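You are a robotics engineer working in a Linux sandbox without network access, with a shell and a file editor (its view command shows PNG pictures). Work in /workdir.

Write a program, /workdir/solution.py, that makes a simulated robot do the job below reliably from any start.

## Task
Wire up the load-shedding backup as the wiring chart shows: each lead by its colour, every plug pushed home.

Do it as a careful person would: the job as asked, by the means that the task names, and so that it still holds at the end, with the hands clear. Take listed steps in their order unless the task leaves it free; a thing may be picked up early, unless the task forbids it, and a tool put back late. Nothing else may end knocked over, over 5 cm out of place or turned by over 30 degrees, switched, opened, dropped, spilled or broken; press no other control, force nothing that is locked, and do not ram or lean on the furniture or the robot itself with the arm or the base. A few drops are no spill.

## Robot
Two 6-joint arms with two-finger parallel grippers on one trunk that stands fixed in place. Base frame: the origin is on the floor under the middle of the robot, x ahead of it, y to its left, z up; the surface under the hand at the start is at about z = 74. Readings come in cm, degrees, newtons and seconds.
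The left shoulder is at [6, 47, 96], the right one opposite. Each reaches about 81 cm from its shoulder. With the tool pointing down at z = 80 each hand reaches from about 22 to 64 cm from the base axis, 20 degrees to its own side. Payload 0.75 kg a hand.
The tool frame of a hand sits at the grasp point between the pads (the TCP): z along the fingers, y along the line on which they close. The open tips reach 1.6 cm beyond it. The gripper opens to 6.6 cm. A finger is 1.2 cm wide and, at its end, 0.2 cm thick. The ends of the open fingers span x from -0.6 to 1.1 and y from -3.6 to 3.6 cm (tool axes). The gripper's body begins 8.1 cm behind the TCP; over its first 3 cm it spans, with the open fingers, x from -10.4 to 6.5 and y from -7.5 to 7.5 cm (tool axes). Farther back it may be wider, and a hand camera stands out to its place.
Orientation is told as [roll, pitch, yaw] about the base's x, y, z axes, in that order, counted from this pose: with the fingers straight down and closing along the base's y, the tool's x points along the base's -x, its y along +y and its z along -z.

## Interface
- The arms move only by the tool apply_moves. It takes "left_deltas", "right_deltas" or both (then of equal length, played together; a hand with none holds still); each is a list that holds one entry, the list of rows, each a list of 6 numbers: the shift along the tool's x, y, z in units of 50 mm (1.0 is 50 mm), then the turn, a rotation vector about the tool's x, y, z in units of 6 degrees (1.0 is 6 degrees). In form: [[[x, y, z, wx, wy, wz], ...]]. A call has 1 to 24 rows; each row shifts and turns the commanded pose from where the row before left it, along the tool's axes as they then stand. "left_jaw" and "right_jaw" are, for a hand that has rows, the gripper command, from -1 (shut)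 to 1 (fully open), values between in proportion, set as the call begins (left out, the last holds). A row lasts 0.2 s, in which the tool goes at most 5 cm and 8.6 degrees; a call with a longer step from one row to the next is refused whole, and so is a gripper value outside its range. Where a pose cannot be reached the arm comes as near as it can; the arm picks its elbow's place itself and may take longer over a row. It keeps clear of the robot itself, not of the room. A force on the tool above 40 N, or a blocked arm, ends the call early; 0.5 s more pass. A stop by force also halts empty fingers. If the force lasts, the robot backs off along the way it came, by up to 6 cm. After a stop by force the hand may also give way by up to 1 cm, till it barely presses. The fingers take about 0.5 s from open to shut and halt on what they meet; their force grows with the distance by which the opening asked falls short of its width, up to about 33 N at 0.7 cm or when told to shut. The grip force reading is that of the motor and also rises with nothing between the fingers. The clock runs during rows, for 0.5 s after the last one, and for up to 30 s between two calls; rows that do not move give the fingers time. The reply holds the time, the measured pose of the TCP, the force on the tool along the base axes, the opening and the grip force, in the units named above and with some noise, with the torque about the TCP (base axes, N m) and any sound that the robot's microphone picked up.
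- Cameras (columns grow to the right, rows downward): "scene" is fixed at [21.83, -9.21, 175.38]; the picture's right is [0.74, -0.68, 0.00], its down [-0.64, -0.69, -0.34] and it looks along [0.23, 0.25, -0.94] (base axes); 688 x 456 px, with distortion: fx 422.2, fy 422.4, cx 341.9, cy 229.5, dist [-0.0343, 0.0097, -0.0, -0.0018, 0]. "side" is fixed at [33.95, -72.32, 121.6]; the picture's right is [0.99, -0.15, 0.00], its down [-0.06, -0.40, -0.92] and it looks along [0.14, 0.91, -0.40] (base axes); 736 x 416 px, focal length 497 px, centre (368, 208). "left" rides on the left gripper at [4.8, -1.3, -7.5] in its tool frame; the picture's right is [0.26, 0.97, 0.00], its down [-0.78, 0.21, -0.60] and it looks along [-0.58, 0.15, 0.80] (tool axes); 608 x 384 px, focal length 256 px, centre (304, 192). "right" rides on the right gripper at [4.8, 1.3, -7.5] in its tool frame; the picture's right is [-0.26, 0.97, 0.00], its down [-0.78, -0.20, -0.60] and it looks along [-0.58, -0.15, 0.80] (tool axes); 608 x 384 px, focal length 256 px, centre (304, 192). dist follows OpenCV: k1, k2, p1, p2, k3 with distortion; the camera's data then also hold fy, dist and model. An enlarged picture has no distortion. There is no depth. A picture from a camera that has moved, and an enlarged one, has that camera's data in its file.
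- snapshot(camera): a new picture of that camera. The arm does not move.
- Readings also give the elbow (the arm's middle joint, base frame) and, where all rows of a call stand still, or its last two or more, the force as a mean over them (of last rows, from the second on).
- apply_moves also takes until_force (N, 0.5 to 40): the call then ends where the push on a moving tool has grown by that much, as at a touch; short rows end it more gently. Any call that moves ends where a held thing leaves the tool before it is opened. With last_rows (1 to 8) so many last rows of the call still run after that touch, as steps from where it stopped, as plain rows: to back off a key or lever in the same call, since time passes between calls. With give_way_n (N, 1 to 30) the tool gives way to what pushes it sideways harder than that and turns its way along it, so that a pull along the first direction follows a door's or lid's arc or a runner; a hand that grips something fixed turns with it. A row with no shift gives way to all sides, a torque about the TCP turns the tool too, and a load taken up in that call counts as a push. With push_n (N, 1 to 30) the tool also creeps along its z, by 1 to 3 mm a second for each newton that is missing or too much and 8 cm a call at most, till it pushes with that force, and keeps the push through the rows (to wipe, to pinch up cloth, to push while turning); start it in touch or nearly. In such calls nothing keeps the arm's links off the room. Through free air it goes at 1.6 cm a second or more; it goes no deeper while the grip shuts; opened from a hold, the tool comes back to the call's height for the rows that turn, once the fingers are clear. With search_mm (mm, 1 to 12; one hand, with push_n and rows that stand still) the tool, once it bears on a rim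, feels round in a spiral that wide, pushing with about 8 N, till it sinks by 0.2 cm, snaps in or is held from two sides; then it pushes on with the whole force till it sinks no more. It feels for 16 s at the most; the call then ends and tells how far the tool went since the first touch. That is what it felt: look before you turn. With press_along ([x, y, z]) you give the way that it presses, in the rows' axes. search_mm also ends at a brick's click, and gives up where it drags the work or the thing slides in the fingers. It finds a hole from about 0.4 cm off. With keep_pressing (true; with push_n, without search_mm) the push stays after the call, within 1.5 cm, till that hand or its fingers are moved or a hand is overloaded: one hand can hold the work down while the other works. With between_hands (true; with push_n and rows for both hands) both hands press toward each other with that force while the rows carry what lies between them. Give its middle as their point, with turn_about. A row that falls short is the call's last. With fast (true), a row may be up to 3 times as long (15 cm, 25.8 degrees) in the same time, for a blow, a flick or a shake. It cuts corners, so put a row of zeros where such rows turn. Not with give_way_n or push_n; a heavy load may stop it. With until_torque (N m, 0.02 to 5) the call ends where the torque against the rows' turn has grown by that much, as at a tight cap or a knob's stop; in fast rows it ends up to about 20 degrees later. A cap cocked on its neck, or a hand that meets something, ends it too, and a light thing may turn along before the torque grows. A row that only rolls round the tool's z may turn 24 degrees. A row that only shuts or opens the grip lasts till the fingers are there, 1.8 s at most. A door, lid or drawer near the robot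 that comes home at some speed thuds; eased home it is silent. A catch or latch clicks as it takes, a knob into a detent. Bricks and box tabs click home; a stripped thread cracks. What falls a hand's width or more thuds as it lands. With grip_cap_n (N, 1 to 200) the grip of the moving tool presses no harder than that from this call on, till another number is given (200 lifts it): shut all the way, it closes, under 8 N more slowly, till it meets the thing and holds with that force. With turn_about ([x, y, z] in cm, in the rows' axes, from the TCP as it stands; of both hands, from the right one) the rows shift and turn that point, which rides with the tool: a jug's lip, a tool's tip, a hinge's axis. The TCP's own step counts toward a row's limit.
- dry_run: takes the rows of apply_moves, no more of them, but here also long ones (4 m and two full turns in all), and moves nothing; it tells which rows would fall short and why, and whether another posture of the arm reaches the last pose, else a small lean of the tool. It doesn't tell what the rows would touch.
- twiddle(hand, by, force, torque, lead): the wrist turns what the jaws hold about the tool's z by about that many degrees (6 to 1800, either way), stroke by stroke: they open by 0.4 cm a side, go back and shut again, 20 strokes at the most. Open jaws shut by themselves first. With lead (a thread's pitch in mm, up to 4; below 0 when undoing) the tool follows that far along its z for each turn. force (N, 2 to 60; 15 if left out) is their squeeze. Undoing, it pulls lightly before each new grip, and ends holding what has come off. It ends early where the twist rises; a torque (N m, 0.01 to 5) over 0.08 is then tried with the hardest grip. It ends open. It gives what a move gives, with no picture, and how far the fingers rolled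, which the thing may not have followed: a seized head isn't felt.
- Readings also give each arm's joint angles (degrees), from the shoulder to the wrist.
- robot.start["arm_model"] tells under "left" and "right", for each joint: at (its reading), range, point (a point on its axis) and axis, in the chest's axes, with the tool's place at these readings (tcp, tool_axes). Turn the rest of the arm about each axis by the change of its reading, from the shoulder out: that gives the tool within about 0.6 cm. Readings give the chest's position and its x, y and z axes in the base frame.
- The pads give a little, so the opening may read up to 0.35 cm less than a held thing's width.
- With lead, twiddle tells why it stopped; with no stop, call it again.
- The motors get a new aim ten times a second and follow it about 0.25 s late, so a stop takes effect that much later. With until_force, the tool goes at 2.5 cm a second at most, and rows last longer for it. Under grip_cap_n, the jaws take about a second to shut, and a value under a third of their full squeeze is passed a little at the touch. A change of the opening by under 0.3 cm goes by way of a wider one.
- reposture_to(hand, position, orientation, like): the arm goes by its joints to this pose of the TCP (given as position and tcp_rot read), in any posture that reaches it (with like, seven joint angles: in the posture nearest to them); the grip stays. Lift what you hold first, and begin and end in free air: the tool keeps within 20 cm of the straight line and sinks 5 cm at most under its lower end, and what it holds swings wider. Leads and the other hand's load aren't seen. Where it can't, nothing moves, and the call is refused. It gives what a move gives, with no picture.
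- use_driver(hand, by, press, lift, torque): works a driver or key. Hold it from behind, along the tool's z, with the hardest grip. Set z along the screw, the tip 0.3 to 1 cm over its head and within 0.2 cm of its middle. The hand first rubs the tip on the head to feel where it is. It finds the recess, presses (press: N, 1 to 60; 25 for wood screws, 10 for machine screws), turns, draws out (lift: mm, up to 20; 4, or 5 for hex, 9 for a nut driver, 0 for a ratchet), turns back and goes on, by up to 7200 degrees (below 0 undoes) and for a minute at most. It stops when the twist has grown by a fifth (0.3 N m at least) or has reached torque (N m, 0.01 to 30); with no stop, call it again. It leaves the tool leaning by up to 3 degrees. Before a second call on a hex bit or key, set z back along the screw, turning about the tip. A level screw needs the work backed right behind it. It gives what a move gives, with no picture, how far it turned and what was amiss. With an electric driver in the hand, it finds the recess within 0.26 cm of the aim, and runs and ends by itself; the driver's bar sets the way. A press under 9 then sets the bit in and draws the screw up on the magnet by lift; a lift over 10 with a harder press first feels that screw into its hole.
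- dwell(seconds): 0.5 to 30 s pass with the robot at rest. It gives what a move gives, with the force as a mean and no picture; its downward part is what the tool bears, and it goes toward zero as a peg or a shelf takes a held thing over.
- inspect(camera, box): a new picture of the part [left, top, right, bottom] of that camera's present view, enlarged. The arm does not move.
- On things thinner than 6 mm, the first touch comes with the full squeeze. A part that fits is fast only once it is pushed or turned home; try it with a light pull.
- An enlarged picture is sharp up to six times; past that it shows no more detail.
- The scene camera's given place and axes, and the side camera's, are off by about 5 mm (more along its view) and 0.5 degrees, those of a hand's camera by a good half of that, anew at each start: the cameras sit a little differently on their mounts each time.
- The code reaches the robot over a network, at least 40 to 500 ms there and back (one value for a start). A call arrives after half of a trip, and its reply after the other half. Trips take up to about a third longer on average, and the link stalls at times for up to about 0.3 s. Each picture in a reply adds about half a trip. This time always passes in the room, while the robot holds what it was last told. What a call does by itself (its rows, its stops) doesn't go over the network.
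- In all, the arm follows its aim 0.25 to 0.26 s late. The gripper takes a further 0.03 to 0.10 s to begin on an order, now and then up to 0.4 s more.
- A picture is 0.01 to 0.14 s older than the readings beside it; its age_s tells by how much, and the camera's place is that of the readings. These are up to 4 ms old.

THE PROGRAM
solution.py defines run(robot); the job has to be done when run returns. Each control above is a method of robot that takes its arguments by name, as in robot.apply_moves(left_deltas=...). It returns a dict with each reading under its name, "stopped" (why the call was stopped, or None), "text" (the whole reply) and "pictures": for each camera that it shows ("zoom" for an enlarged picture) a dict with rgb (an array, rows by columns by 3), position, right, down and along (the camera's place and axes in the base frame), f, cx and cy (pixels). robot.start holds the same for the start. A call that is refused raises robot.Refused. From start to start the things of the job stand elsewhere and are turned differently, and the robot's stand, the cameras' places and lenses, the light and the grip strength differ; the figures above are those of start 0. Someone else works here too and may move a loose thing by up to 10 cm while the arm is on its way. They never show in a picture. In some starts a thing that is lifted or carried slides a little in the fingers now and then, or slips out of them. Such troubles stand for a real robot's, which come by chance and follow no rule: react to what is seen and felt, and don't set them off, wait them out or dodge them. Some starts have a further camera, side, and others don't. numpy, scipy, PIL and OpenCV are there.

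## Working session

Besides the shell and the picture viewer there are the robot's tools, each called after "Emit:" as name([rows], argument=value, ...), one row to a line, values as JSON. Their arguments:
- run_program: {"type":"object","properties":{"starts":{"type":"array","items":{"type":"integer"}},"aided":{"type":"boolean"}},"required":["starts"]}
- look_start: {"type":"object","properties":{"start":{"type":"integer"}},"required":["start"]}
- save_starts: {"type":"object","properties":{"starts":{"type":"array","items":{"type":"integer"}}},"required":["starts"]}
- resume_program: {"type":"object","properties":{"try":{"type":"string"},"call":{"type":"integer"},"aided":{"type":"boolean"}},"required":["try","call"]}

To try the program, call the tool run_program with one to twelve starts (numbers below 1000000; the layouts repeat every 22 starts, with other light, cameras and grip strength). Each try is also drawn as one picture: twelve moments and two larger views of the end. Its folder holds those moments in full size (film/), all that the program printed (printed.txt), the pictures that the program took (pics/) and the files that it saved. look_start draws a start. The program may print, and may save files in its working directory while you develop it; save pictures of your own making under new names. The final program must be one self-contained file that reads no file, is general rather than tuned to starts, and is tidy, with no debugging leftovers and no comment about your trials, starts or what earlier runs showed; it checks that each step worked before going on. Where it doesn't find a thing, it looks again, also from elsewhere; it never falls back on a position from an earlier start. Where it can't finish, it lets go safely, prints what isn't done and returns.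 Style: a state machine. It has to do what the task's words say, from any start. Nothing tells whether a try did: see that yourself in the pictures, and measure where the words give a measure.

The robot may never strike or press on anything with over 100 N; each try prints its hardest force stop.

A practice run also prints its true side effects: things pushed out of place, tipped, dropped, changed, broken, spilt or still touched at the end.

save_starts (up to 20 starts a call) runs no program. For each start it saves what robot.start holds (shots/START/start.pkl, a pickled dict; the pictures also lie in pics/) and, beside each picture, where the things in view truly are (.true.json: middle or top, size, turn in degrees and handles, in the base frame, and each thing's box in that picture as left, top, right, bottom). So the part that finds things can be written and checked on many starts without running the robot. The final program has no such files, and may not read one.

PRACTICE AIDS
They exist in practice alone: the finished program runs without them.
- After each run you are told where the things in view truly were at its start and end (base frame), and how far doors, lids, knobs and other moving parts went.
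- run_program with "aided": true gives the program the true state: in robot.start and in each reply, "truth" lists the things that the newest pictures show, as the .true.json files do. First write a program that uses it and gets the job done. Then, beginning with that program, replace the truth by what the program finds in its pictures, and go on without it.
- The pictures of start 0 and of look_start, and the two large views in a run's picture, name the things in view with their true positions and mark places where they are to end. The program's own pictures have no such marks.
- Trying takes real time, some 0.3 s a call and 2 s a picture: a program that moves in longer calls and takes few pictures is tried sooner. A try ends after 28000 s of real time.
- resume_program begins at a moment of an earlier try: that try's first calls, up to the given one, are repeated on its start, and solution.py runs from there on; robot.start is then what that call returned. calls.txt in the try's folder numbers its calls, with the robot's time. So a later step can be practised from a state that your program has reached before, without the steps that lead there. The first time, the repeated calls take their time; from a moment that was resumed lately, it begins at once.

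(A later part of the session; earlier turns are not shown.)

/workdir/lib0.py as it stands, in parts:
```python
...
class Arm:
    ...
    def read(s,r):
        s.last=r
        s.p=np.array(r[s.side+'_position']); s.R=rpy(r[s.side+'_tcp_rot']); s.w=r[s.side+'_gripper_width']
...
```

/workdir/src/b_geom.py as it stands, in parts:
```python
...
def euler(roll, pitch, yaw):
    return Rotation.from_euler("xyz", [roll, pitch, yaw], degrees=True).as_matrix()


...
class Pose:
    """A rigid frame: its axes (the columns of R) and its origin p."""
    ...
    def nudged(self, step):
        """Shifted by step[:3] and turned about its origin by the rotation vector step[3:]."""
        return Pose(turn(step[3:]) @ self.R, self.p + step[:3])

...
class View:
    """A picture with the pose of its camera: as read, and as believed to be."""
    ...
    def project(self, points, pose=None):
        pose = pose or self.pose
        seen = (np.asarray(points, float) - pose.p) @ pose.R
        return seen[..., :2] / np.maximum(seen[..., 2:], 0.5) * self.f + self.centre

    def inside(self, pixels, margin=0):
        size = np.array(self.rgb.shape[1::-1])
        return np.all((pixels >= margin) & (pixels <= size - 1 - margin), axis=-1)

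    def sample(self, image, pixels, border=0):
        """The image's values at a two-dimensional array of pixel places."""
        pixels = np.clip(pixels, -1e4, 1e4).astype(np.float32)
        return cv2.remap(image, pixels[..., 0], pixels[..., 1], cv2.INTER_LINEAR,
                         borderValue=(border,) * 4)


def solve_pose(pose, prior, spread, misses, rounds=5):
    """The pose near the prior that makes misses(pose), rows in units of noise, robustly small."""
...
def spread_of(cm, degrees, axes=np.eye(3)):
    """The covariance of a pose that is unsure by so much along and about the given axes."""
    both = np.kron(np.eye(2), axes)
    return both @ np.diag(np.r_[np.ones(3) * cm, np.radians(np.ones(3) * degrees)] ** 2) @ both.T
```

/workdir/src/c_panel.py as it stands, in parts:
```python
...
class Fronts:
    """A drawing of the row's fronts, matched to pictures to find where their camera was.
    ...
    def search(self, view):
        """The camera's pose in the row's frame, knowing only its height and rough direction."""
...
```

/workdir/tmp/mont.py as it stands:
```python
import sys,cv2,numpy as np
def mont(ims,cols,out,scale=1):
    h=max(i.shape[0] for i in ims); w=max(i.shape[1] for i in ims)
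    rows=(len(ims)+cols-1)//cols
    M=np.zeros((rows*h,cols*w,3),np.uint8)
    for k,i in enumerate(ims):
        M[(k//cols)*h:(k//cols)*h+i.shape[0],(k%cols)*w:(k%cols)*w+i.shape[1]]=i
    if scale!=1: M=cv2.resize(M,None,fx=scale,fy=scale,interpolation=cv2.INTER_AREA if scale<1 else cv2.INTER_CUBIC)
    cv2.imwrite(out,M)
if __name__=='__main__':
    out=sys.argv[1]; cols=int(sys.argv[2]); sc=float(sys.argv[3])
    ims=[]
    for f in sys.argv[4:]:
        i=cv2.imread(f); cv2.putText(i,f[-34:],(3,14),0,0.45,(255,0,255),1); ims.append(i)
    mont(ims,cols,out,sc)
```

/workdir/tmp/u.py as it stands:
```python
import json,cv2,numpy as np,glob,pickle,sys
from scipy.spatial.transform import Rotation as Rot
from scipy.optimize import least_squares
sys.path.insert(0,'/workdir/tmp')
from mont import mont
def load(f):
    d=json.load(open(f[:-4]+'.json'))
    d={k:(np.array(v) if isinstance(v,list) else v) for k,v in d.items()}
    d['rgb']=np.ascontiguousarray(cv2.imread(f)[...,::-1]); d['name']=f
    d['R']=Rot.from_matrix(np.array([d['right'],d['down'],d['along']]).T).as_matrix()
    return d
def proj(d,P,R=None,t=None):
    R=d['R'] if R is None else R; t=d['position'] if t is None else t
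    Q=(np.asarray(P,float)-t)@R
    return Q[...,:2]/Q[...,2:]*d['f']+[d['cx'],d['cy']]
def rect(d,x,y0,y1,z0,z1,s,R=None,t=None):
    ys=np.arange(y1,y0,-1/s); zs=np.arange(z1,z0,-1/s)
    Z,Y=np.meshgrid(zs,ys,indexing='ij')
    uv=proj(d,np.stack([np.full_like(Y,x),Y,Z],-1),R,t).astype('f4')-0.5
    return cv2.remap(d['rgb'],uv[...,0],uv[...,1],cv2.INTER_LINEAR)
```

View /workdir/tmp/o.png

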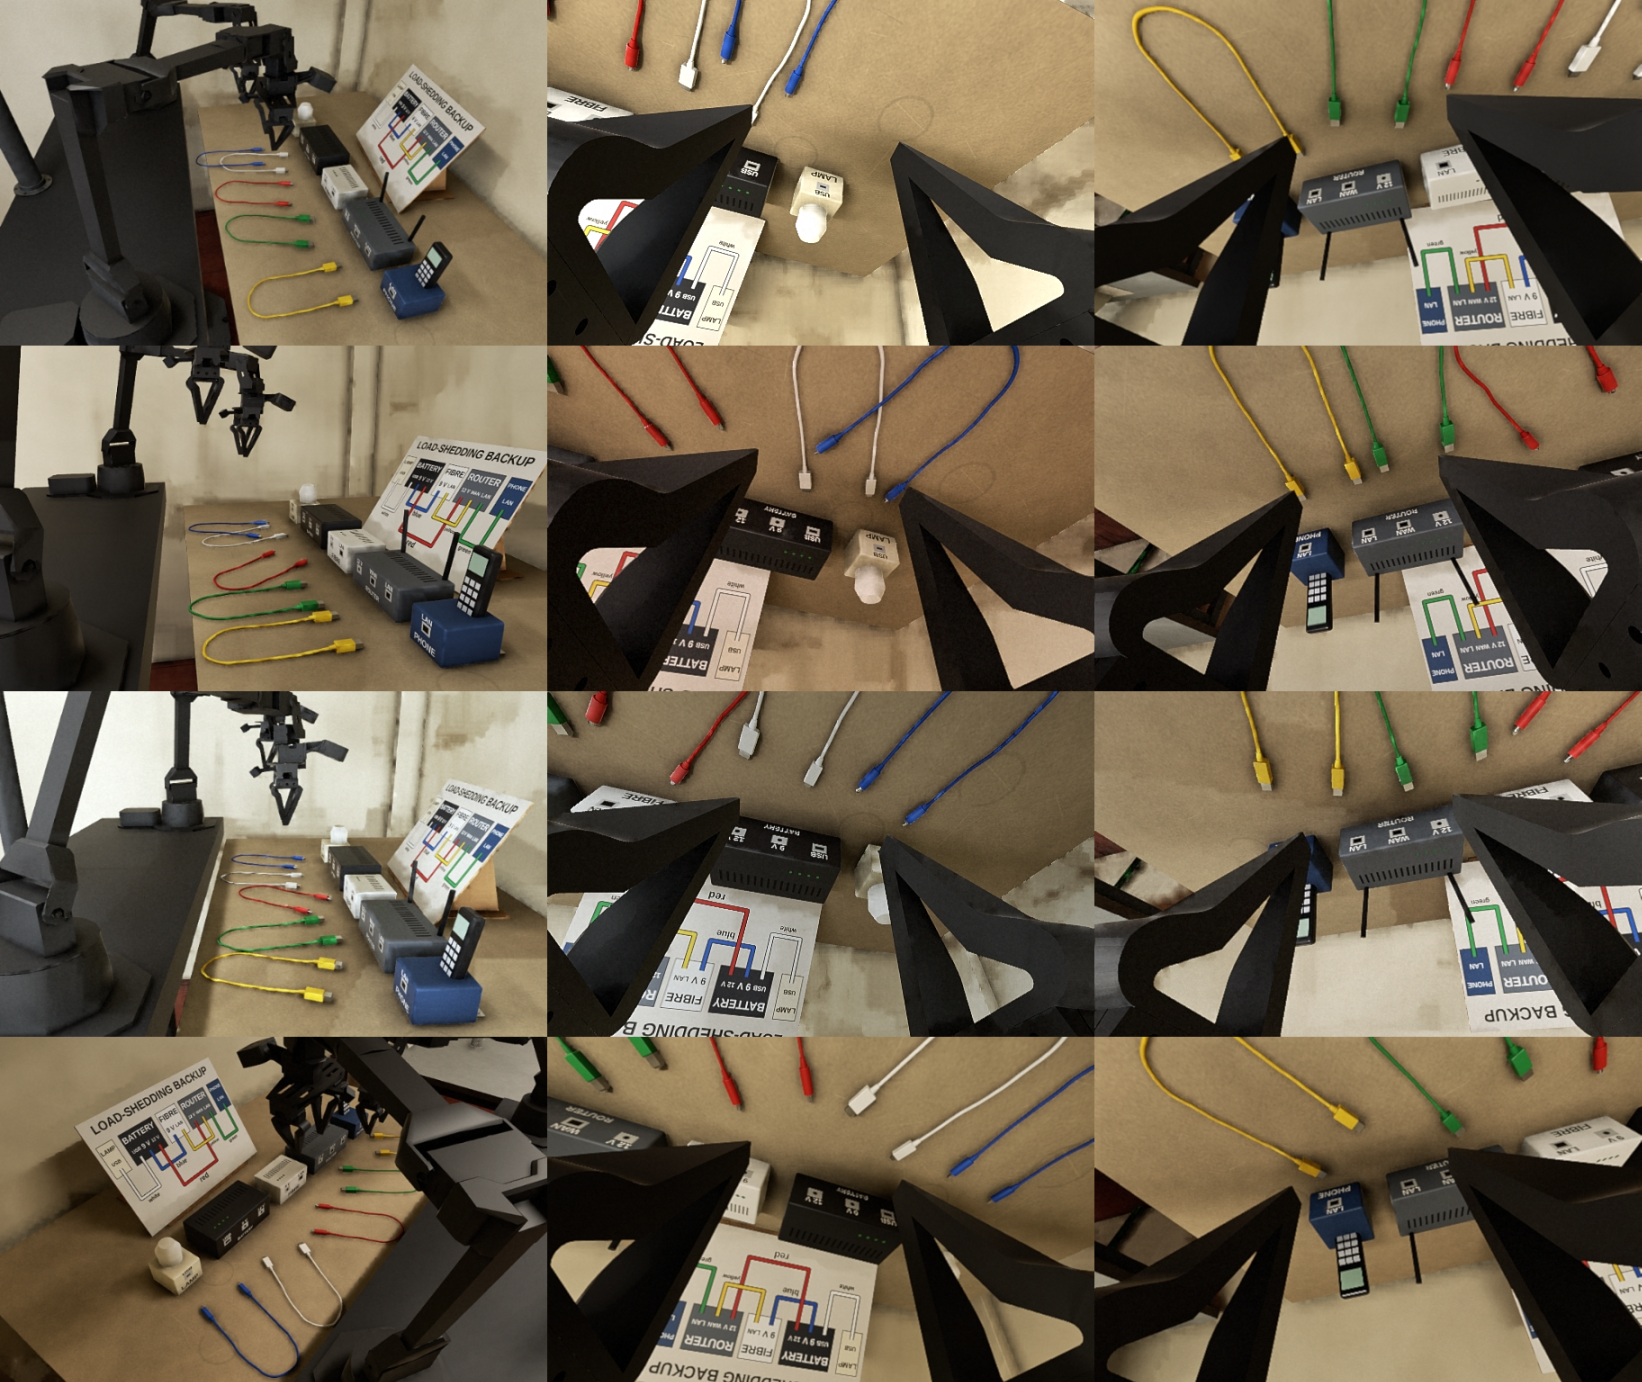

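```bash
cd /workdir && cat > src/d_plug.py <<'E'

# ---------------------------------------------------------------------------- the plugs

class Shape:
    """A plug. Its frame sits in the middle of the body's front: x along the nose, z up."""
    BOOT = 1.0
    CORD = 0.22

    def __init__(self, kind, width, height, length, nose, rounding=0.12, boot=(0.38, 0.3)):
        self.kind, self.width, self.height = kind, width, height
        self.length, self.nose = length, nose
        if kind == "barrel":
            self.body = np.vstack([self._ring(x, width / 2 - inset) for x, inset in (
                (0, rounding), (-rounding, 0), (rounding - length, 0), (-length, rounding))])
        else:
            signs = np.array(np.meshgrid(*[[-1, 1]] * 3)).reshape(3, -1).T
            bulge = np.array(np.meshgrid(*[[0, 1]] * 3)).reshape(3, -1).T[1:]
            bulge = rounding * bulge / np.linalg.norm(bulge, axis=1, keepdims=True)
            corner = np.array([length, width, height]) / 2 - rounding
            self.body = (signs[:, None] * (corner + bulge)).reshape(-1, 3) - [length / 2, 0, 0]
        end = -length - self.BOOT
        self.boot = np.vstack([self._ring(-length, boot[0]), self._ring(end, boot[1])])
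        self.cord = np.vstack([self._ring(end, self.CORD), self._ring(end - 1.5, self.CORD)])
        self.middle = np.array([-length / 2, 0, 0])

    @staticmethod
    def _ring(x, radius):
        angles = np.radians(np.arange(0, 360, 20))
        return np.c_[np.full(len(angles), x), radius * np.cos(angles), radius * np.sin(angles)]

    def lying(self, middle, heading):
        """The pose in which the plug lies on the table with its body's middle over this point."""
        R = euler(0, 0, heading)
        return Pose(R, np.r_[middle[:2], self.height / 2] - R @ self.middle)


SHAPES = {shape.kind: shape for shape in (
    Shape("network", 1.5, 1.3, 2.6, 1.4), Shape("barrel", 1.2, 1.2, 2.6, 1.0),
    Shape("usb-a", 1.7, 1.0, 2.4, 1.2), Shape("usb-c", 1.4, 0.9, 2.6, 0.8))}


def tints(rgb):
    """Redness, blueness and brightness on logarithmic scales, so that shade shifts only the last."""
    logs = np.log(np.asarray(rgb, np.float32) + 12)
    return np.stack([logs[..., 0] - logs[..., 1], logs[..., 2] - logs[..., 1], logs.mean(-1)], -1)


class Outline:
    """Fits the outline of a plug to a picture."""

    def __init__(self, view, shape):
        self.view, self.shape = view, shape

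    def _hull(self, part, pose):
        pixels = self.view.project(pose(part)).astype(np.float32)
        order = cv2.convexHull(pixels, returnPoints=False).ravel()
        return part[order], pixels[order]

    def drawn(self, pose, parts):
        mask = np.zeros(self.view.rgb.shape[:2], np.uint8)
        for part in parts:
            pixels = np.clip(self._hull(part, pose)[1], -2000, 2000)
            cv2.fillConvexPoly(mask, (pixels * 8).round().astype(np.int32), 1, shift=3)
        return mask

    def _per_cm(self, pose):
        return self.view.f / max((pose(self.shape.middle) - self.view.pose.p) @ self.view.pose.R[:, 2], 1)

    def _rim(self, pose):
        """Points of the plug that lie on its outline, with the outline's normals in the picture."""
        shape, per_cm = self.shape, self._per_cm(pose)
        parts = [self._hull(part, pose) for part in (shape.body, shape.boot, shape.cord)]
        points, normals = [], []
        for k, (corners, pixels) in enumerate(parts[:2]):
            sides = np.roll(pixels, -1, axis=0) - pixels
            lengths = np.linalg.norm(sides, axis=1) + 1e-6
            ends = np.cumsum(lengths)
            for along in np.arange(0, ends[-1], 0.1 * per_cm):
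                i = np.searchsorted(ends, along)
                share = 1 - (ends[i] - along) / lengths[i]
                pixel = tuple(float(v) for v in pixels[i] + share * sides[i])
                if all(cv2.pointPolygonTest(other, pixel, True) < -0.1 * per_cm
                       for j, (_, other) in enumerate(parts) if j != k):
                    points.append(corners[i] + share * (corners[(i + 1) % len(corners)] - corners[i]))
                    normals.append(np.array([sides[i, 1], -sides[i, 0]]) / lengths[i])
        return np.reshape(points, (-1, 3)), np.reshape(normals, (-1, 2))

    def _belonging(self, pose):
        """For each pixel, from 1 if its colour is seen only on the plug to -1 if only around it."""
        shape, per_cm = self.shape, self._per_cm(pose)
        plug = self.drawn(pose, (shape.body, shape.boot))
        depth = cv2.distanceTransform(plug, cv2.DIST_L2, 3) / per_cm
        gap = cv2.distanceTransform(1 - (plug | self.drawn(pose, [shape.cord])), cv2.DIST_L2, 3) / per_cm
        colours = tints(cv2.GaussianBlur(self.view.rgb, (0, 0), 0.8))
        bins = np.clip((colours - [-2.4, -2.4, 2.4]) / [0.05, 0.05, 0.16], 0, [95, 95, 20]).astype(int)
        index = np.ravel_multi_index(np.moveaxis(bins, -1, 0), (96, 96, 21))
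        shares = []
        for region in (depth > 0.06, (gap > 0.08) & (gap < 0.9)):
            counts = np.bincount(index[region], minlength=96 * 96 * 21).reshape(96, 96, 21)
            counts = (counts / max(region.sum(), 1)).astype(np.float32)
            shares.append(ndimage.gaussian_filter(counts, 0.8)
                          + 0.2 * ndimage.gaussian_filter(counts, (4, 4, 2)))
        return ((shares[0] - shares[1]) / (shares[0] + shares[1] + 1e-7)).ravel()[index]

    def _edges(self, pose, belonging, reach):
        """Where the plug's colour ends near each point of the outline, and how clearly."""
        view, per_cm = self.view, self._per_cm(pose)
        points, normals = self._rim(pose)
        pixels = view.project(pose(points))
        width = max(2, round(0.1 * per_cm))
        span = max(2, round(reach * per_cm)) + width
        steps = np.arange(-span, span + 1)
        lines = pixels[:, None] + normals[:, None] * steps[:, None]
        beside = normals[:, None, ::-1] * [1, -1] * 0.03 * per_cm
        inner, colour = (np.mean([view.sample(image, lines + k * beside) for k in (-1, 0, 1)], axis=0)
                         for image in (belonging, view.rgb.astype(np.float32)))
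        kernel = np.r_[np.ones(width), 0, -np.ones(width)] / (2 * width)
        fall = ndimage.correlate1d(inner, kernel, axis=1)
        fall[:, :width] = fall[:, -width:] = 0
        best = (fall * (1 - 0.3 * (steps / span) ** 2)).argmax(1)
        change = np.linalg.norm(ndimage.gaussian_filter1d(colour, 0.8, axis=1, order=1), axis=2)
        weight = change ** 3 * (np.abs(steps - steps[best, None]) <= max(2, width / 2)) + 1e-9
        found = pixels + normals * ((weight * steps).sum(1) / weight.sum(1))[:, None]
        clear = (fall[np.arange(len(best)), best] > 0.45) & view.inside(found, 3)
        return points[clear], normals[clear], found[clear], len(points)

    def fit(self, pose, prior, spread, reaches=(0.3, 0.2, 0.1)):
        """The plug's pose and the share of its outline that the picture bears out."""
        support = 0.0
        for reach in reaches:
            points, normals, found, total = self._edges(pose, self._belonging(pose), reach)
            if len(points) < 12:
                return pose, 0.0
            noise = np.hypot(0.5, 0.02 * self._per_cm(pose))

            def misses(trial):
                return ((self.view.project(trial(points)) - found) * normals).sum(1)[:, None] / noise

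            pose = solve_pose(pose, prior, spread, misses, 3)[0]
            support = (np.abs(misses(pose)) < 2).sum() / total
        return pose, support
E
cat > tmp/S.py <<'E'
import sys,time,glob,pickle
sys.path.insert(0,'/workdir/tmp')
from u import mont,load,least_squares
exec(compile(''.join(open(f).read() for f in sorted(glob.glob('/workdir/src/[a-z]_*.py'))),'all','exec'))
np.set_printoptions(suppress=True,linewidth=200,precision=2,floatmode='fixed',sign=' ')
KIND={(1.2,1.2):'barrel',(1.7,1.0):'usb-a',(1.5,1.3):'network',(1.4,0.9):'usb-c'}
def draw(view,shape,pose,txt='',im=None,col=(255,0,255)):
    im=np.ascontiguousarray(view.rgb[...,::-1]) if im is None else im
    O=Outline(view,shape)
    for part in (shape.body,shape.boot):
        cv2.polylines(im,[(O._hull(part,pose)[1]*16).round().astype(np.int32)],True,col,1,cv2.LINE_AA,4)
    w,h={'network':(1.17,.8),'usb-a':(1.2,.45),'usb-c':(.84,.26),'barrel':(.55,.55)}[shape.kind]
    q=view.project(pose(np.array([[shape.nose,a*w/2,b*h/2] for a,b in((-1,-1),(-1,1),(1,1),(1,-1))])))
    cv2.polylines(im,[(q*16).round().astype(np.int32)],True,(255,255,0),1,cv2.LINE_AA,4)
    cv2.putText(im,txt,(3,14),0,0.5,(255,0,255),1)
    return im
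E
cat > tmp/t_fit.py <<'E'
from S import *
F=Fronts(); out=[]
for s in [0,1,2,4,11,14,17,18]:
    st,L=pickle.load(open(f'runs/010_start{s}/log.pkl','rb'))
    for i,l in enumerate(L):
        if l['tag']=='far':
            v=View(l['pic']); p,cov,n=F.search(v); dR=p.R@v.read.R.T
        if l['tag']=='hover':
            v=View(l['pic']); t=l['truth']; sh=SHAPES[KIND[tuple(t['size'][:2])]]
            v.pose=Pose(dR@v.read.R,l['p']+dR@(v.read.p-l['p'])-[0,0,74])
            O=Outline(v,sh)
            # blob init
            T=tints(cv2.GaussianBlur(v.rgb,(0,0),1.5)); T=T-np.median(T.reshape(-1,3),0)
            c=t['name'].split()[0]
            m={'blue':T[...,1]>.7,'red':T[...,0]>.6,'green':T[...,0]<-.5,'yellow':(T[...,1]<-.5),'white':(T[...,1]>.12)&(T[...,2]>.15)&(T[...,1]<.6)}[c].astype('u1')
            best=[]
            for dx in np.arange(-1.6,1.7,.3):
                for dy in np.arange(-1.6,1.7,.3):
                    P=sh.lying(np.array(t['centre'])+[dx,dy,0],t['yaw']+90); d=O.drawn(P,(sh.body,sh.boot))
                    best.append(((d&m).sum()/max(1,d.sum()),dx,dy))
            _,dx,dy=max(best); P=sh.lying(np.array(t['centre'])+[dx,dy,0],t['yaw']+90)
            t0=time.time(); Q,sup=O.fit(P,P,spread_of([1,1,.7],[2,2,10]))
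            print(s,i,sh.kind,c,'%.2f'%sup,Q.p[2]-sh.height/2,Rotation.from_matrix(Q.R).as_euler('xyz',degrees=True)-[0,0,t['yaw']+90],'%.2fs'%(time.time()-t0))
            out.append((s,i,sh.kind,c,l['pic'],v.pose.R,v.pose.p,Q.R,Q.p,sup,t))
pickle.dump(out,open('tmp/H.pkl','wb'))
ims={}
for s,i,k,c,pic,R,p,QR,Qp,sup,t in out:
    v=View(pic); v.pose=Pose(R,p); ims.setdefault(k,[]).append(draw(v,SHAPES[k],Pose(QR,Qp),f'{s}/{i} {sup:.2f}')[:,130:480])
mont([v[j] for v in ims.values() for j in (0,1,2,3)],4,'tmp/o.png')
E
cd /workdir && PYTHONPATH=tmp python3 tmp/t_fit.py | awk '{print}' | cut -c1-100
```

```text
Traceback (most recent call last):
  File "/workdir/tmp/t_fit.py", line 1, in <module>
    from S import *
  File "/workdir/tmp/S.py", line 3, in <module>
    from u import mont,load,least_squares
  File "/workdir/tmp/u.py", line 1, in <module>
    import json,cv2,numpy as np,glob,pickle,sys
ModuleNotFoundError: No module named 'cv2'
```

View /workdir/tmp/o.png

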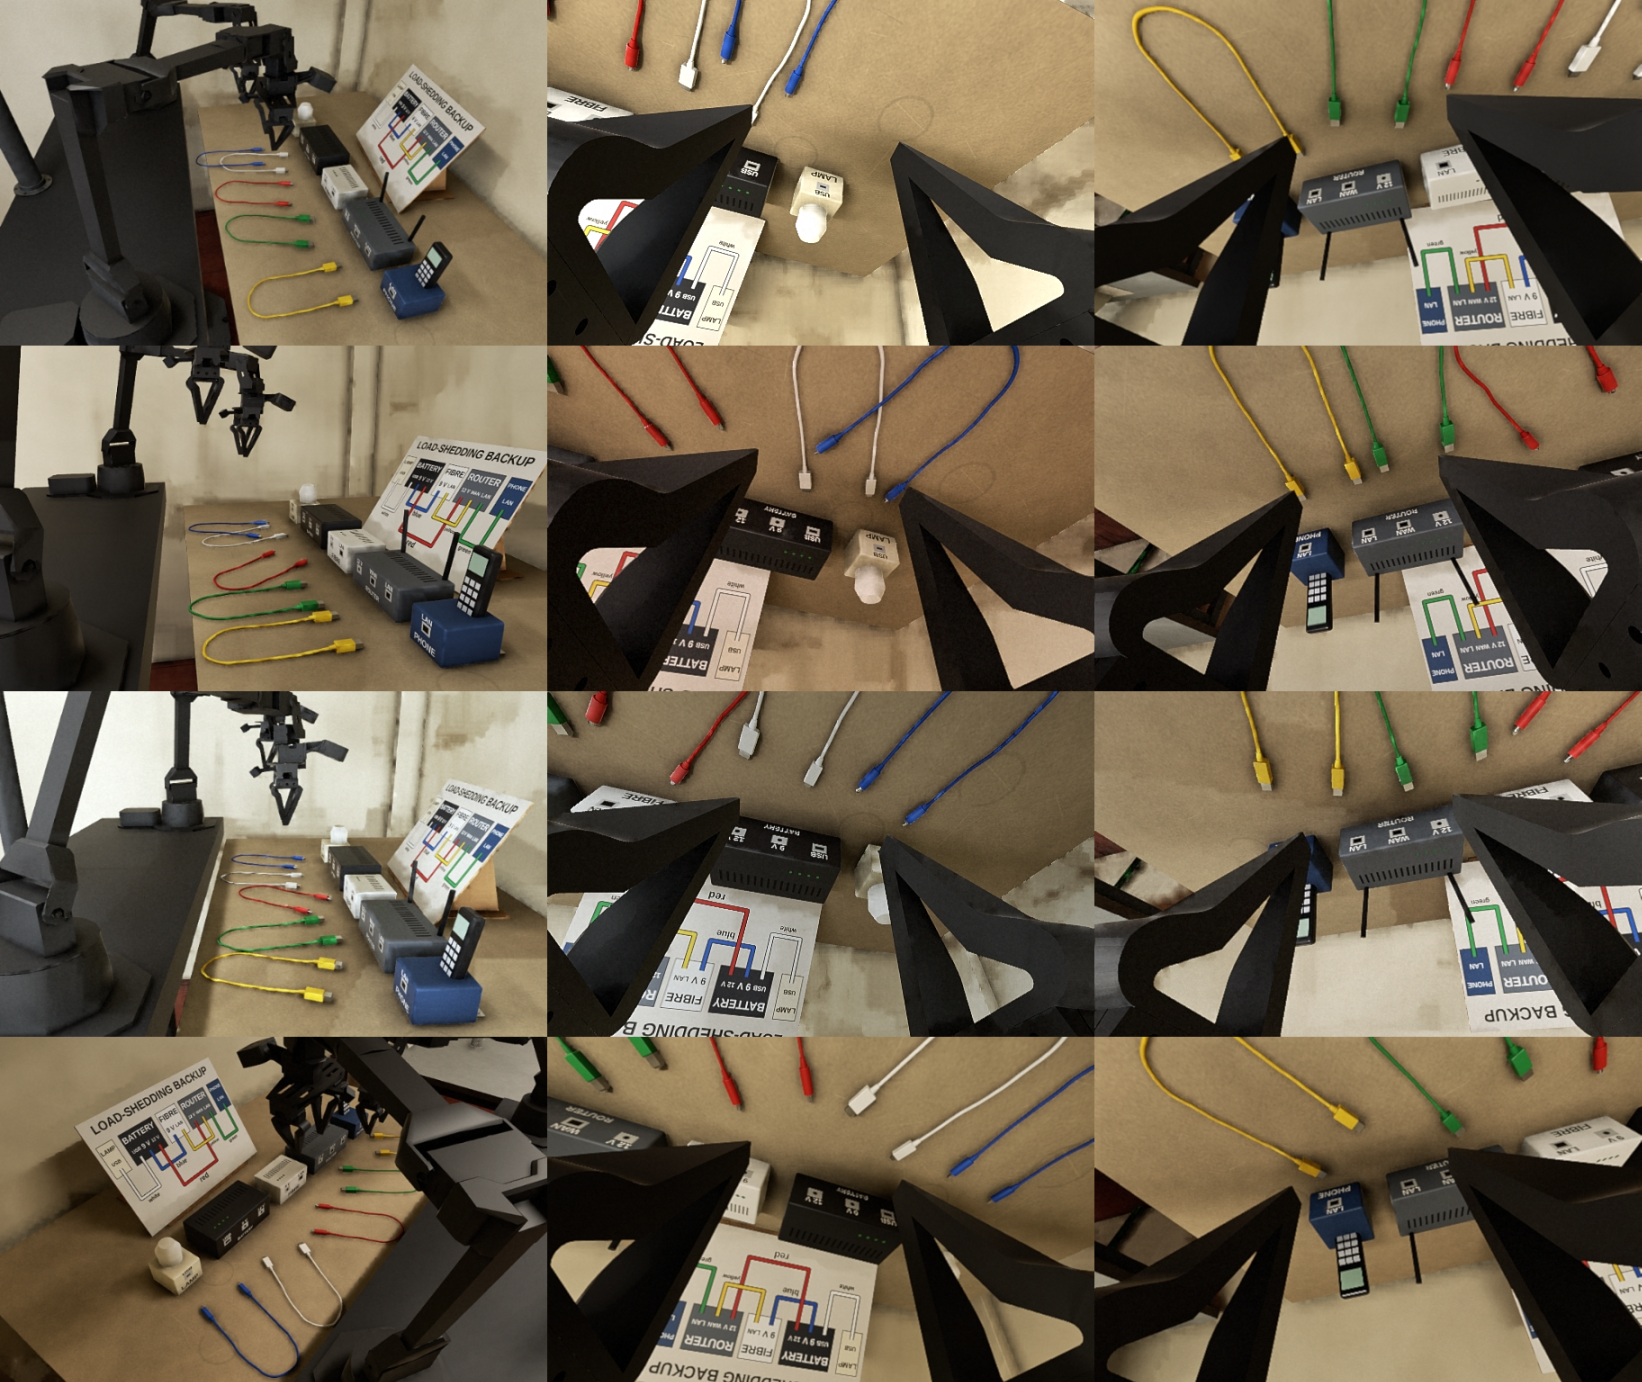

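```bash
cd /workdir; python3 tmp/t_fit.py | cut -c1-100
```

```text
0 4 barrel blue 0.94 0.5389086701823699 [-2.58 -3.64 -0.85] 0.14s
0 5 usb-a white 0.87 0.7292746036891982 [ 4.12 -2.74 -0.25] 0.10s
0 6 barrel red 0.95 0.5101243331068962 [-0.26 -2.45 -0.05] 0.08s
0 11 network green 0.95 0.10004810402946362 [-1.16 -3.07  0.33] 0.10s
0 12 network yellow 0.93 0.21052766841050063 [-2.56 -2.44 -0.47] 0.08s
0 13 network yellow 0.95 0.13886150496894245 [-2.42 -2.56 -0.20] 0.08s
1 4 usb-c white 0.73 0.23654989535446286 [ 3.93 -2.52 -0.59] 0.09s
1 5 barrel blue 0.92 0.13620662332597744 [-2.39 -3.24 -0.82] 0.10s
1 6 barrel blue 0.94 0.17898870276178336 [ 1.59 -5.21 -1.69] 0.08s
1 11 network green 0.84 0.4451014869006703 [-1.63 -1.90 -0.14] 0.13s
1 12 network green 0.86 0.39533493746372705 [-0.49 -2.46  0.57] 0.10s
1 13 network yellow 0.79 0.3741292840200824 [-2.15 -1.51  0.31] 0.08s
2 4 barrel blue 0.94 0.27527741511033843 [-2.42 -3.55 -0.90] 0.08s
2 5 usb-a white 0.86 0.6508833773258087 [ 4.26 -2.61 -0.58] 0.08s
2 6 barrel red 0.93 0.6930006360491526 [ 1.32 -4.72  0.42] 0.12s
2 11 network green 0.95 0.21950851100257918 [-2.37 -2.77 -0.74] 0.09s
2 12 network green 0.95 0.1547237389412971 [-0.73 -3.59  0.06] 0.08s
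2 13 network yellow 0.97 0.15665707660941186 [-1.87 -2.44  0.20] 0.08s
4 4 usb-c white 0.98 0.0010984559814087858 [ 1.43 -4.60 -0.60] 0.10s
4 5 usb-a white 0.88 0.03512165588321625 [ 3.14 -2.79  0.11] 0.12s
4 6 barrel red 0.93 -0.14825660744706903 [-1.09 -6.05 -0.99] 0.11s
4 11 network green 0.98 0.3354486932578197 [ 0.16 -2.79  0.94] 0.10s
4 12 network yellow 0.98 0.30448233865775054 [-2.74 -1.68  1.21] 0.08s
4 13 network yellow 0.97 0.36738466735478015 [-2.93 -1.76  0.57] 0.09s
11 4 barrel blue 0.91 0.19238351992227876 [ 1.81 -4.28 -0.91] 0.08s
11 5 usb-a white 0.83 0.32942986631019544 [ 4.73 -4.99 -0.98] 0.08s
11 6 barrel blue 0.95 0.16996033582848424 [-1.28 -5.26 -1.46] 0.08s
11 11 network green 0.94 0.08128480775833868 [-0.68 -4.22 -0.68] 0.10s
11 12 network yellow 0.98 -0.010618030809036783 [-1.25 -2.45  0.57] 0.13s
11 13 network yellow 0.97 0.03806185723513544 [-1.10 -2.75  0.41] 0.13s
14 4 barrel blue 0.95 0.45030559524671954 [ 0.65 -5.60  0.39] 0.08s
14 5 usb-a white 0.87 0.20653311671536168 [-0.16 -3.45 -0.13] 0.09s
14 6 barrel blue 0.96 0.3364308877546066 [-1.67 -4.02 -0.33] 0.09s
14 11 network green 0.96 0.19992667129017883 [-1.43 -3.73 -0.34] 0.13s
14 12 network yellow 0.99 0.08340765136515271 [-1.17 -3.20  0.59] 0.09s
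14 13 network yellow 0.99 0.08784351049798789 [-0.92 -3.75 -0.52] 0.08s
17 4 usb-c white 0.65 0.06347277803994306 [-2.26  2.90  1.14] 0.08s
17 5 barrel blue 0.62 0.5316926729181582 [ 1.16 -3.38  0.76] 0.09s
17 6 barrel blue 0.77 0.6219364803008381 [-0.94 -4.62  0.70] 0.08s
17 11 barrel red 0.96 -0.07935992776567369 [ 0.92 -4.79  1.50] 0.11s
17 12 network yellow 0.96 -0.046326126186899574 [ 1.81 -2.86  2.49] 0.09s
17 13 network green 0.98 -0.2328189342956587 [-1.66 -2.91  1.79] 0.08s
18 4 usb-c white 0.94 -0.040740155054859006 [-2.59 -0.08 -2.35] 0.12s
18 5 usb-a white 0.80 -0.13855728742917822 [ 0.19  0.93 -1.09] 0.13s
18 6 barrel red 0.91 0.11018025207400606 [ 0.56 -4.47 -1.37] 0.09s
18 11 network green 0.93 -0.06441383746492046 [-0.87 -1.42  1.87] 0.13s
18 12 network yellow 0.90 -0.14327907145370677 [ 0.63 -0.31  2.68] 0.13s
18 13 network yellow 0.96 0.2672560929411102 [ 5.12 -3.24  3.10] 0.09s
```

```bash
cd /workdir && cat > tmp/t_dim.py <<'E'
from S import *
H=pickle.load(open('tmp/H.pkl','rb'))
def sd(hull,pts):
    a=hull; b=np.roll(hull,-1,0); d=b-a; L=np.linalg.norm(d,axis=1); ok=L>1e-4; a,d,L=a[ok],d[ok],L[ok]
    n=np.c_[d[:,1],-d[:,0]]/L[:,None]
    return ((pts[:,None]-a)*n).sum(-1).max(1)
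def hull(v,P):
    px=v.project(P); return px[cv2.convexHull(px.astype('f4'),returnPoints=False).ravel()]
for kind,sh0 in SHAPES.items():
    D=[]
    for s,i,k,c,pic,R,p,QR,Qp,sup,t in H:
        if k==kind and sup>0.7 and len(D)<12:
            v=View(pic); v.pose=Pose(R,p); O=Outline(v,sh0); Q=Pose(QR,Qp)
            f=O._edges(Q,O._belonging(Q),0.2)[2]; D.append((v,Q,f))
    def mk(x):
        Shape.BOOT=x[3]; return Shape(kind,sh0.width,x[1],x[0],1,x[2],(x[4],x[5]))
    def res(x):
        sh=mk(x); r=[[(x[1]-sh0.height)/0.05]]
        for j,(v,Q,f) in enumerate(D):
            P=Q.nudged(x[6+6*j:12+6*j])
            r.append(np.minimum(sd(hull(v,P(sh.body)),f),sd(hull(v,P(sh.boot)),f)))
            e=Rotation.from_matrix(P.R).as_euler('xyz',degrees=True); r.append([e[0]/2,e[1]/2,(P.p[2]-sh.height/2)/.5])
        return np.concatenate(r)
    x0=np.r_[sh0.length,sh0.height,.12,1,.38,.3,np.zeros(6*len(D))]
    o=least_squares(res,x0,loss='soft_l1',diff_step=None,x_scale=np.r_[[.1]*6,[.1,.1,.1,.02,.02,.02]*len(D)],max_nfev=25)
    print(kind,len(D),'len,h,round,boot,r0,r1',np.round(o.x[:6],3).tolist(),'mad',np.median(np.abs(o.fun)))
    print('  ',np.array([np.r_[Rotation.from_matrix(Q.nudged(o.x[6+6*j:12+6*j]).R).as_euler('xyz',degrees=True)[:2],Q.nudged(o.x[6+6*j:12+6*j]).p[2]-sh0.height/2] for j,(v,Q,f) in enumerate(D)]).T)
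    Shape.BOOT=1
E
time python3 tmp/t_dim.py
```

```text
network 12 len,h,round,boot,r0,r1 [2.732, 1.345, 0.14, 0.896, 0.407, 0.278] mad 0.16201783132738234
   [[-1.36 -1.07 -1.10 -0.11 -0.84 -0.84 -1.20 -1.19 -0.67 -0.37 -1.75 -2.00]
 [-0.45 -0.30 -0.39 -0.92 -0.83 -0.42 -1.07 -0.72  0.46 -0.14  1.68  1.38]
 [-0.10 -0.04 -0.09  0.22  0.17  0.18  0.01 -0.03 -0.07  0.15  0.09  0.15]]
barrel 12 len,h,round,boot,r0,r1 [2.827, 1.202, 0.049, 1.116, 0.411, 0.252] mad 0.1531268755428692
   [[-0.59  1.49  0.24  0.32  0.77  0.81  0.28  0.81  0.83  0.08  0.45  0.49]
 [ 3.92  2.36 -0.52  0.69  3.15 -1.59 -1.82 -2.58 -1.79  1.02  1.53 -1.38]
 [ 0.17  0.26 -0.15 -0.15 -0.07  0.45 -0.44 -0.03 -0.06  0.13  0.06  0.44]]
usb-a 6 len,h,round,boot,r0,r1 [2.739, 0.986, 0.131, 0.842, 0.403, 0.295] mad 0.12093248102322114
   [[ 1.54  1.12  0.28 -1.08  0.66 -0.23]
 [-1.33 -1.55 -1.65 -1.18  2.27  4.01]
 [ 0.49  0.40 -0.21 -0.05 -0.03 -0.21]]
usb-c 3 len,h,round,boot,r0,r1 [2.794, 0.947, 0.128, 1.695, 0.4, 0.194] mad 0.29619327947905205
   [[ 0.66 -0.50 -4.59]
 [-4.37  0.78  1.00]
 [ 0.03 -0.31 -0.25]]
real	0m11.121s
user	0m14.616s
sys	0m0.157s
```

View /workdir/tmp/o.png

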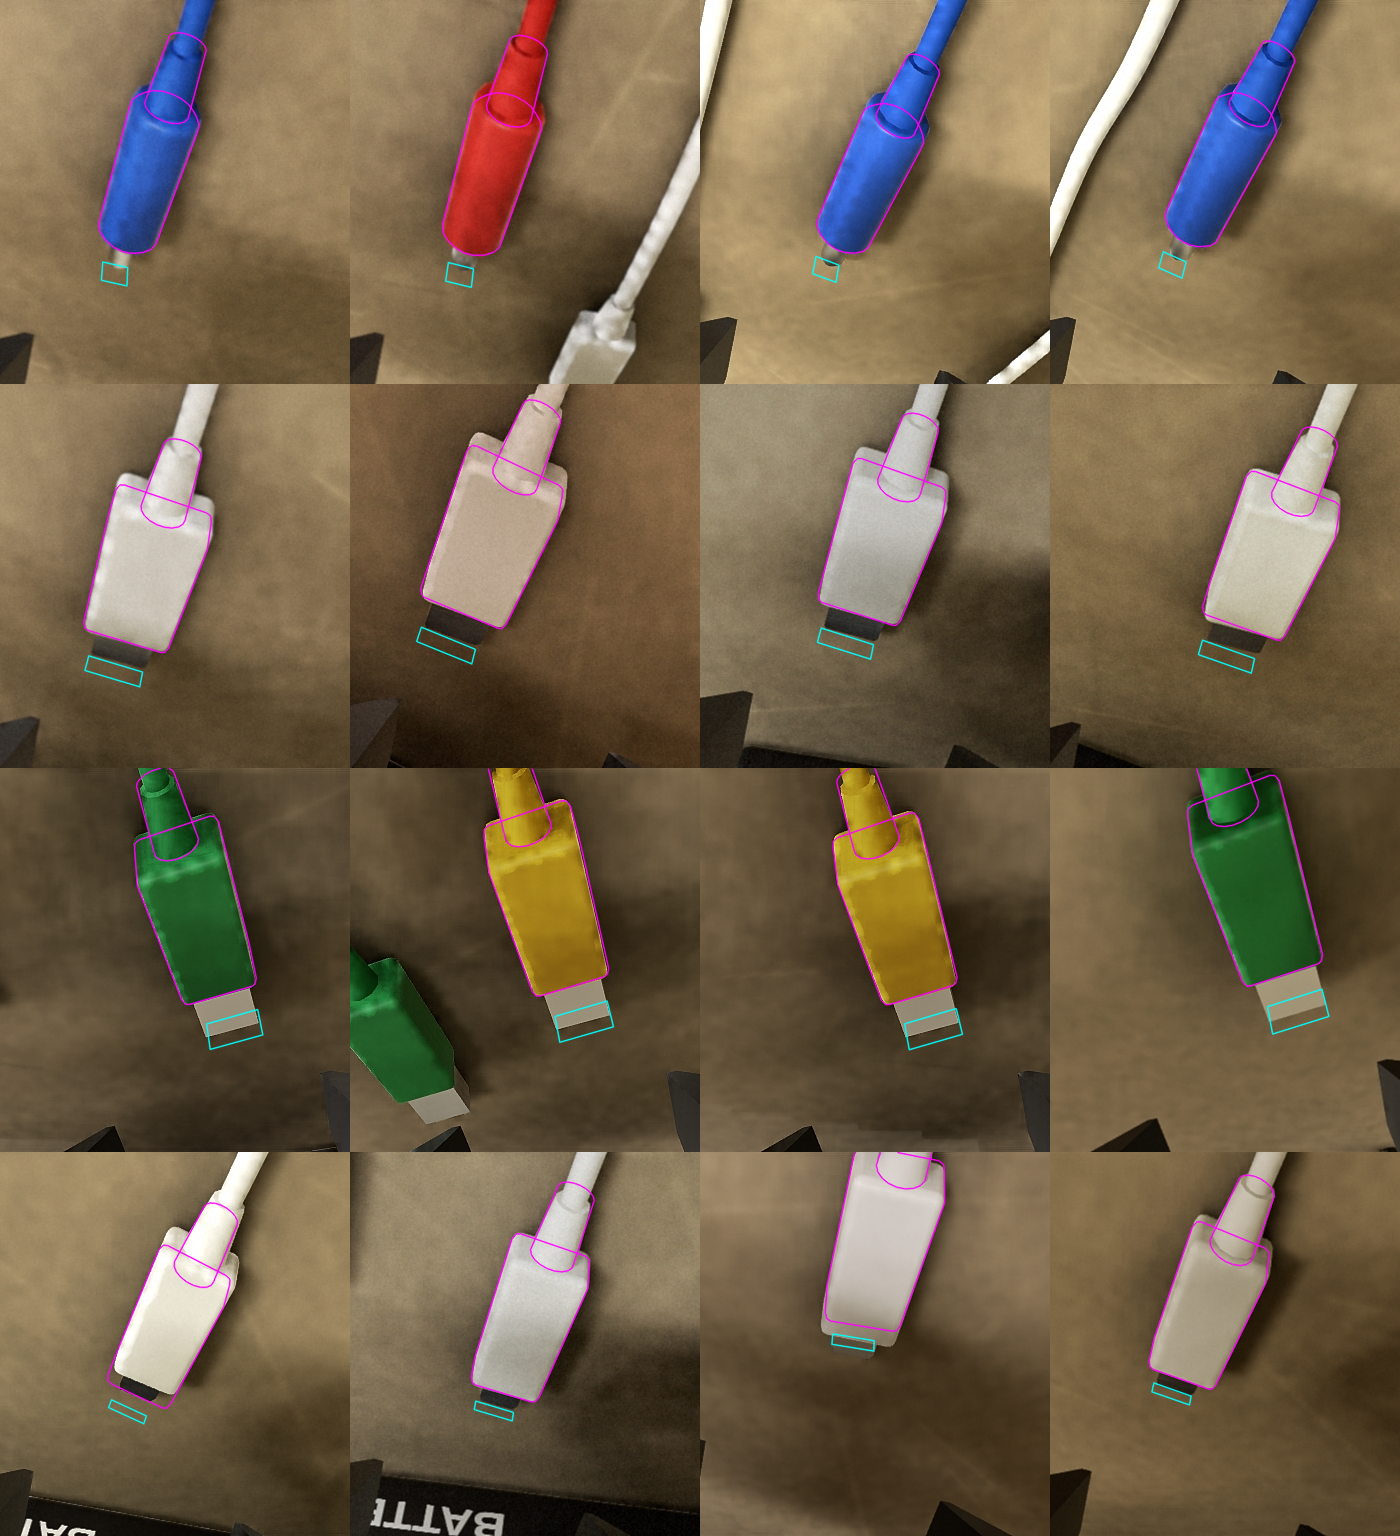

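```bash
cd /workdir && python3 - <<'E'
s=open('src/d_plug.py').read()
s=s.replace('''Shape("network", 1.5, 1.3, 2.6, 1.4), Shape("barrel", 1.2, 1.2, 2.6, 1.0),
    Shape("usb-a", 1.7, 1.0, 2.4, 1.2), Shape("usb-c", 1.4, 0.9, 2.6, 0.8))''','''Shape("network", 1.5, 1.3, 2.8, 1.2), Shape("barrel", 1.2, 1.2, 2.8, 0.8, 0.05),
    Shape("usb-a", 1.7, 1.0, 2.8, 0.8), Shape("usb-c", 1.4, 0.9, 2.8, 0.6))''').replace('boot=(0.38, 0.3)','boot=(0.405, 0.27)')
open('src/d_plug.py','w').write(s)
E
python3 tmp/t_fit.py | awk '{print $4,$5}' | sort | awk '{a[$1]=a[$1]" "$2} END{for(k in a)print k,a[k]}'; python3 tmp/t_dim.py; python3 - <<'E'
import cv2
i=cv2.imread('/workdir/tmp/o.png'); cv2.imwrite('/workdir/tmp/o.png',i[:,:1050])
E
```

```text
red  0.97 1.00 1.00 1.00 1.00
yellow  0.81 0.92 0.99 1.00 1.00 1.00 1.00 1.00 1.00 1.00 1.00 1.00 1.00
white  0.54 0.66 0.77 0.92 0.98 1.00 1.00 1.00 1.00 1.00
green  0.87 0.90 0.97 1.00 1.00 1.00 1.00 1.00 1.00 1.00
blue  0.80 0.83 1.00 1.00 1.00 1.00 1.00 1.00 1.00 1.00
network 12 len,h,round,boot,r0,r1 [2.732, 1.355, 0.141, 2.012, 0.407, 0.119] mad 0.18278984710018875
   [[-1.77 -1.07 -1.25 -0.29 -1.72 -0.81 -1.08 -1.66 -0.96 -1.47 -1.99 -2.15]
 [-0.44 -0.15  0.08 -1.06 -0.99 -0.43 -0.65 -0.23  0.84 -0.04  2.41  1.81]
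 [-0.11 -0.06 -0.11  0.23  0.16  0.17 -0.01 -0.05 -0.09  0.10  0.07  0.13]]
barrel 12 len,h,round,boot,r0,r1 [2.778, 1.203, 0.029, 1.579, 0.413, 0.193] mad 0.15665355000607628
   [[ 0.13  1.03 -0.01  0.45  0.33  1.27  0.19  0.51  0.69 -0.73 -0.09  0.07]
 [ 2.99  2.56 -0.32  0.54  2.96 -1.27 -1.62 -2.67 -1.41  1.12  1.01 -0.76]
 [ 0.17  0.27 -0.15 -0.13 -0.05  0.45 -0.42 -0.02 -0.05  0.14  0.08  0.41]]
usb-a 5 len,h,round,boot,r0,r1 [2.78, 1.0, 0.148, 0.833, 0.403, 0.289] mad 0.08807715587172418
   [[ 1.41  0.90 -0.16 -0.92 -0.16]
 [-0.04 -0.98 -0.69  0.26 -0.74]
 [ 0.47  0.39 -0.24 -0.06  0.06]]
usb-c 3 len,h,round,boot,r0,r1 [2.799, 0.928, 0.132, 0.999, 0.402, 0.277] mad 0.18461540932143655
   [[ 4.75 -0.34 -4.37]
 [-2.99  0.87  1.10]
 [ 0.27 -0.28 -0.19]]
```

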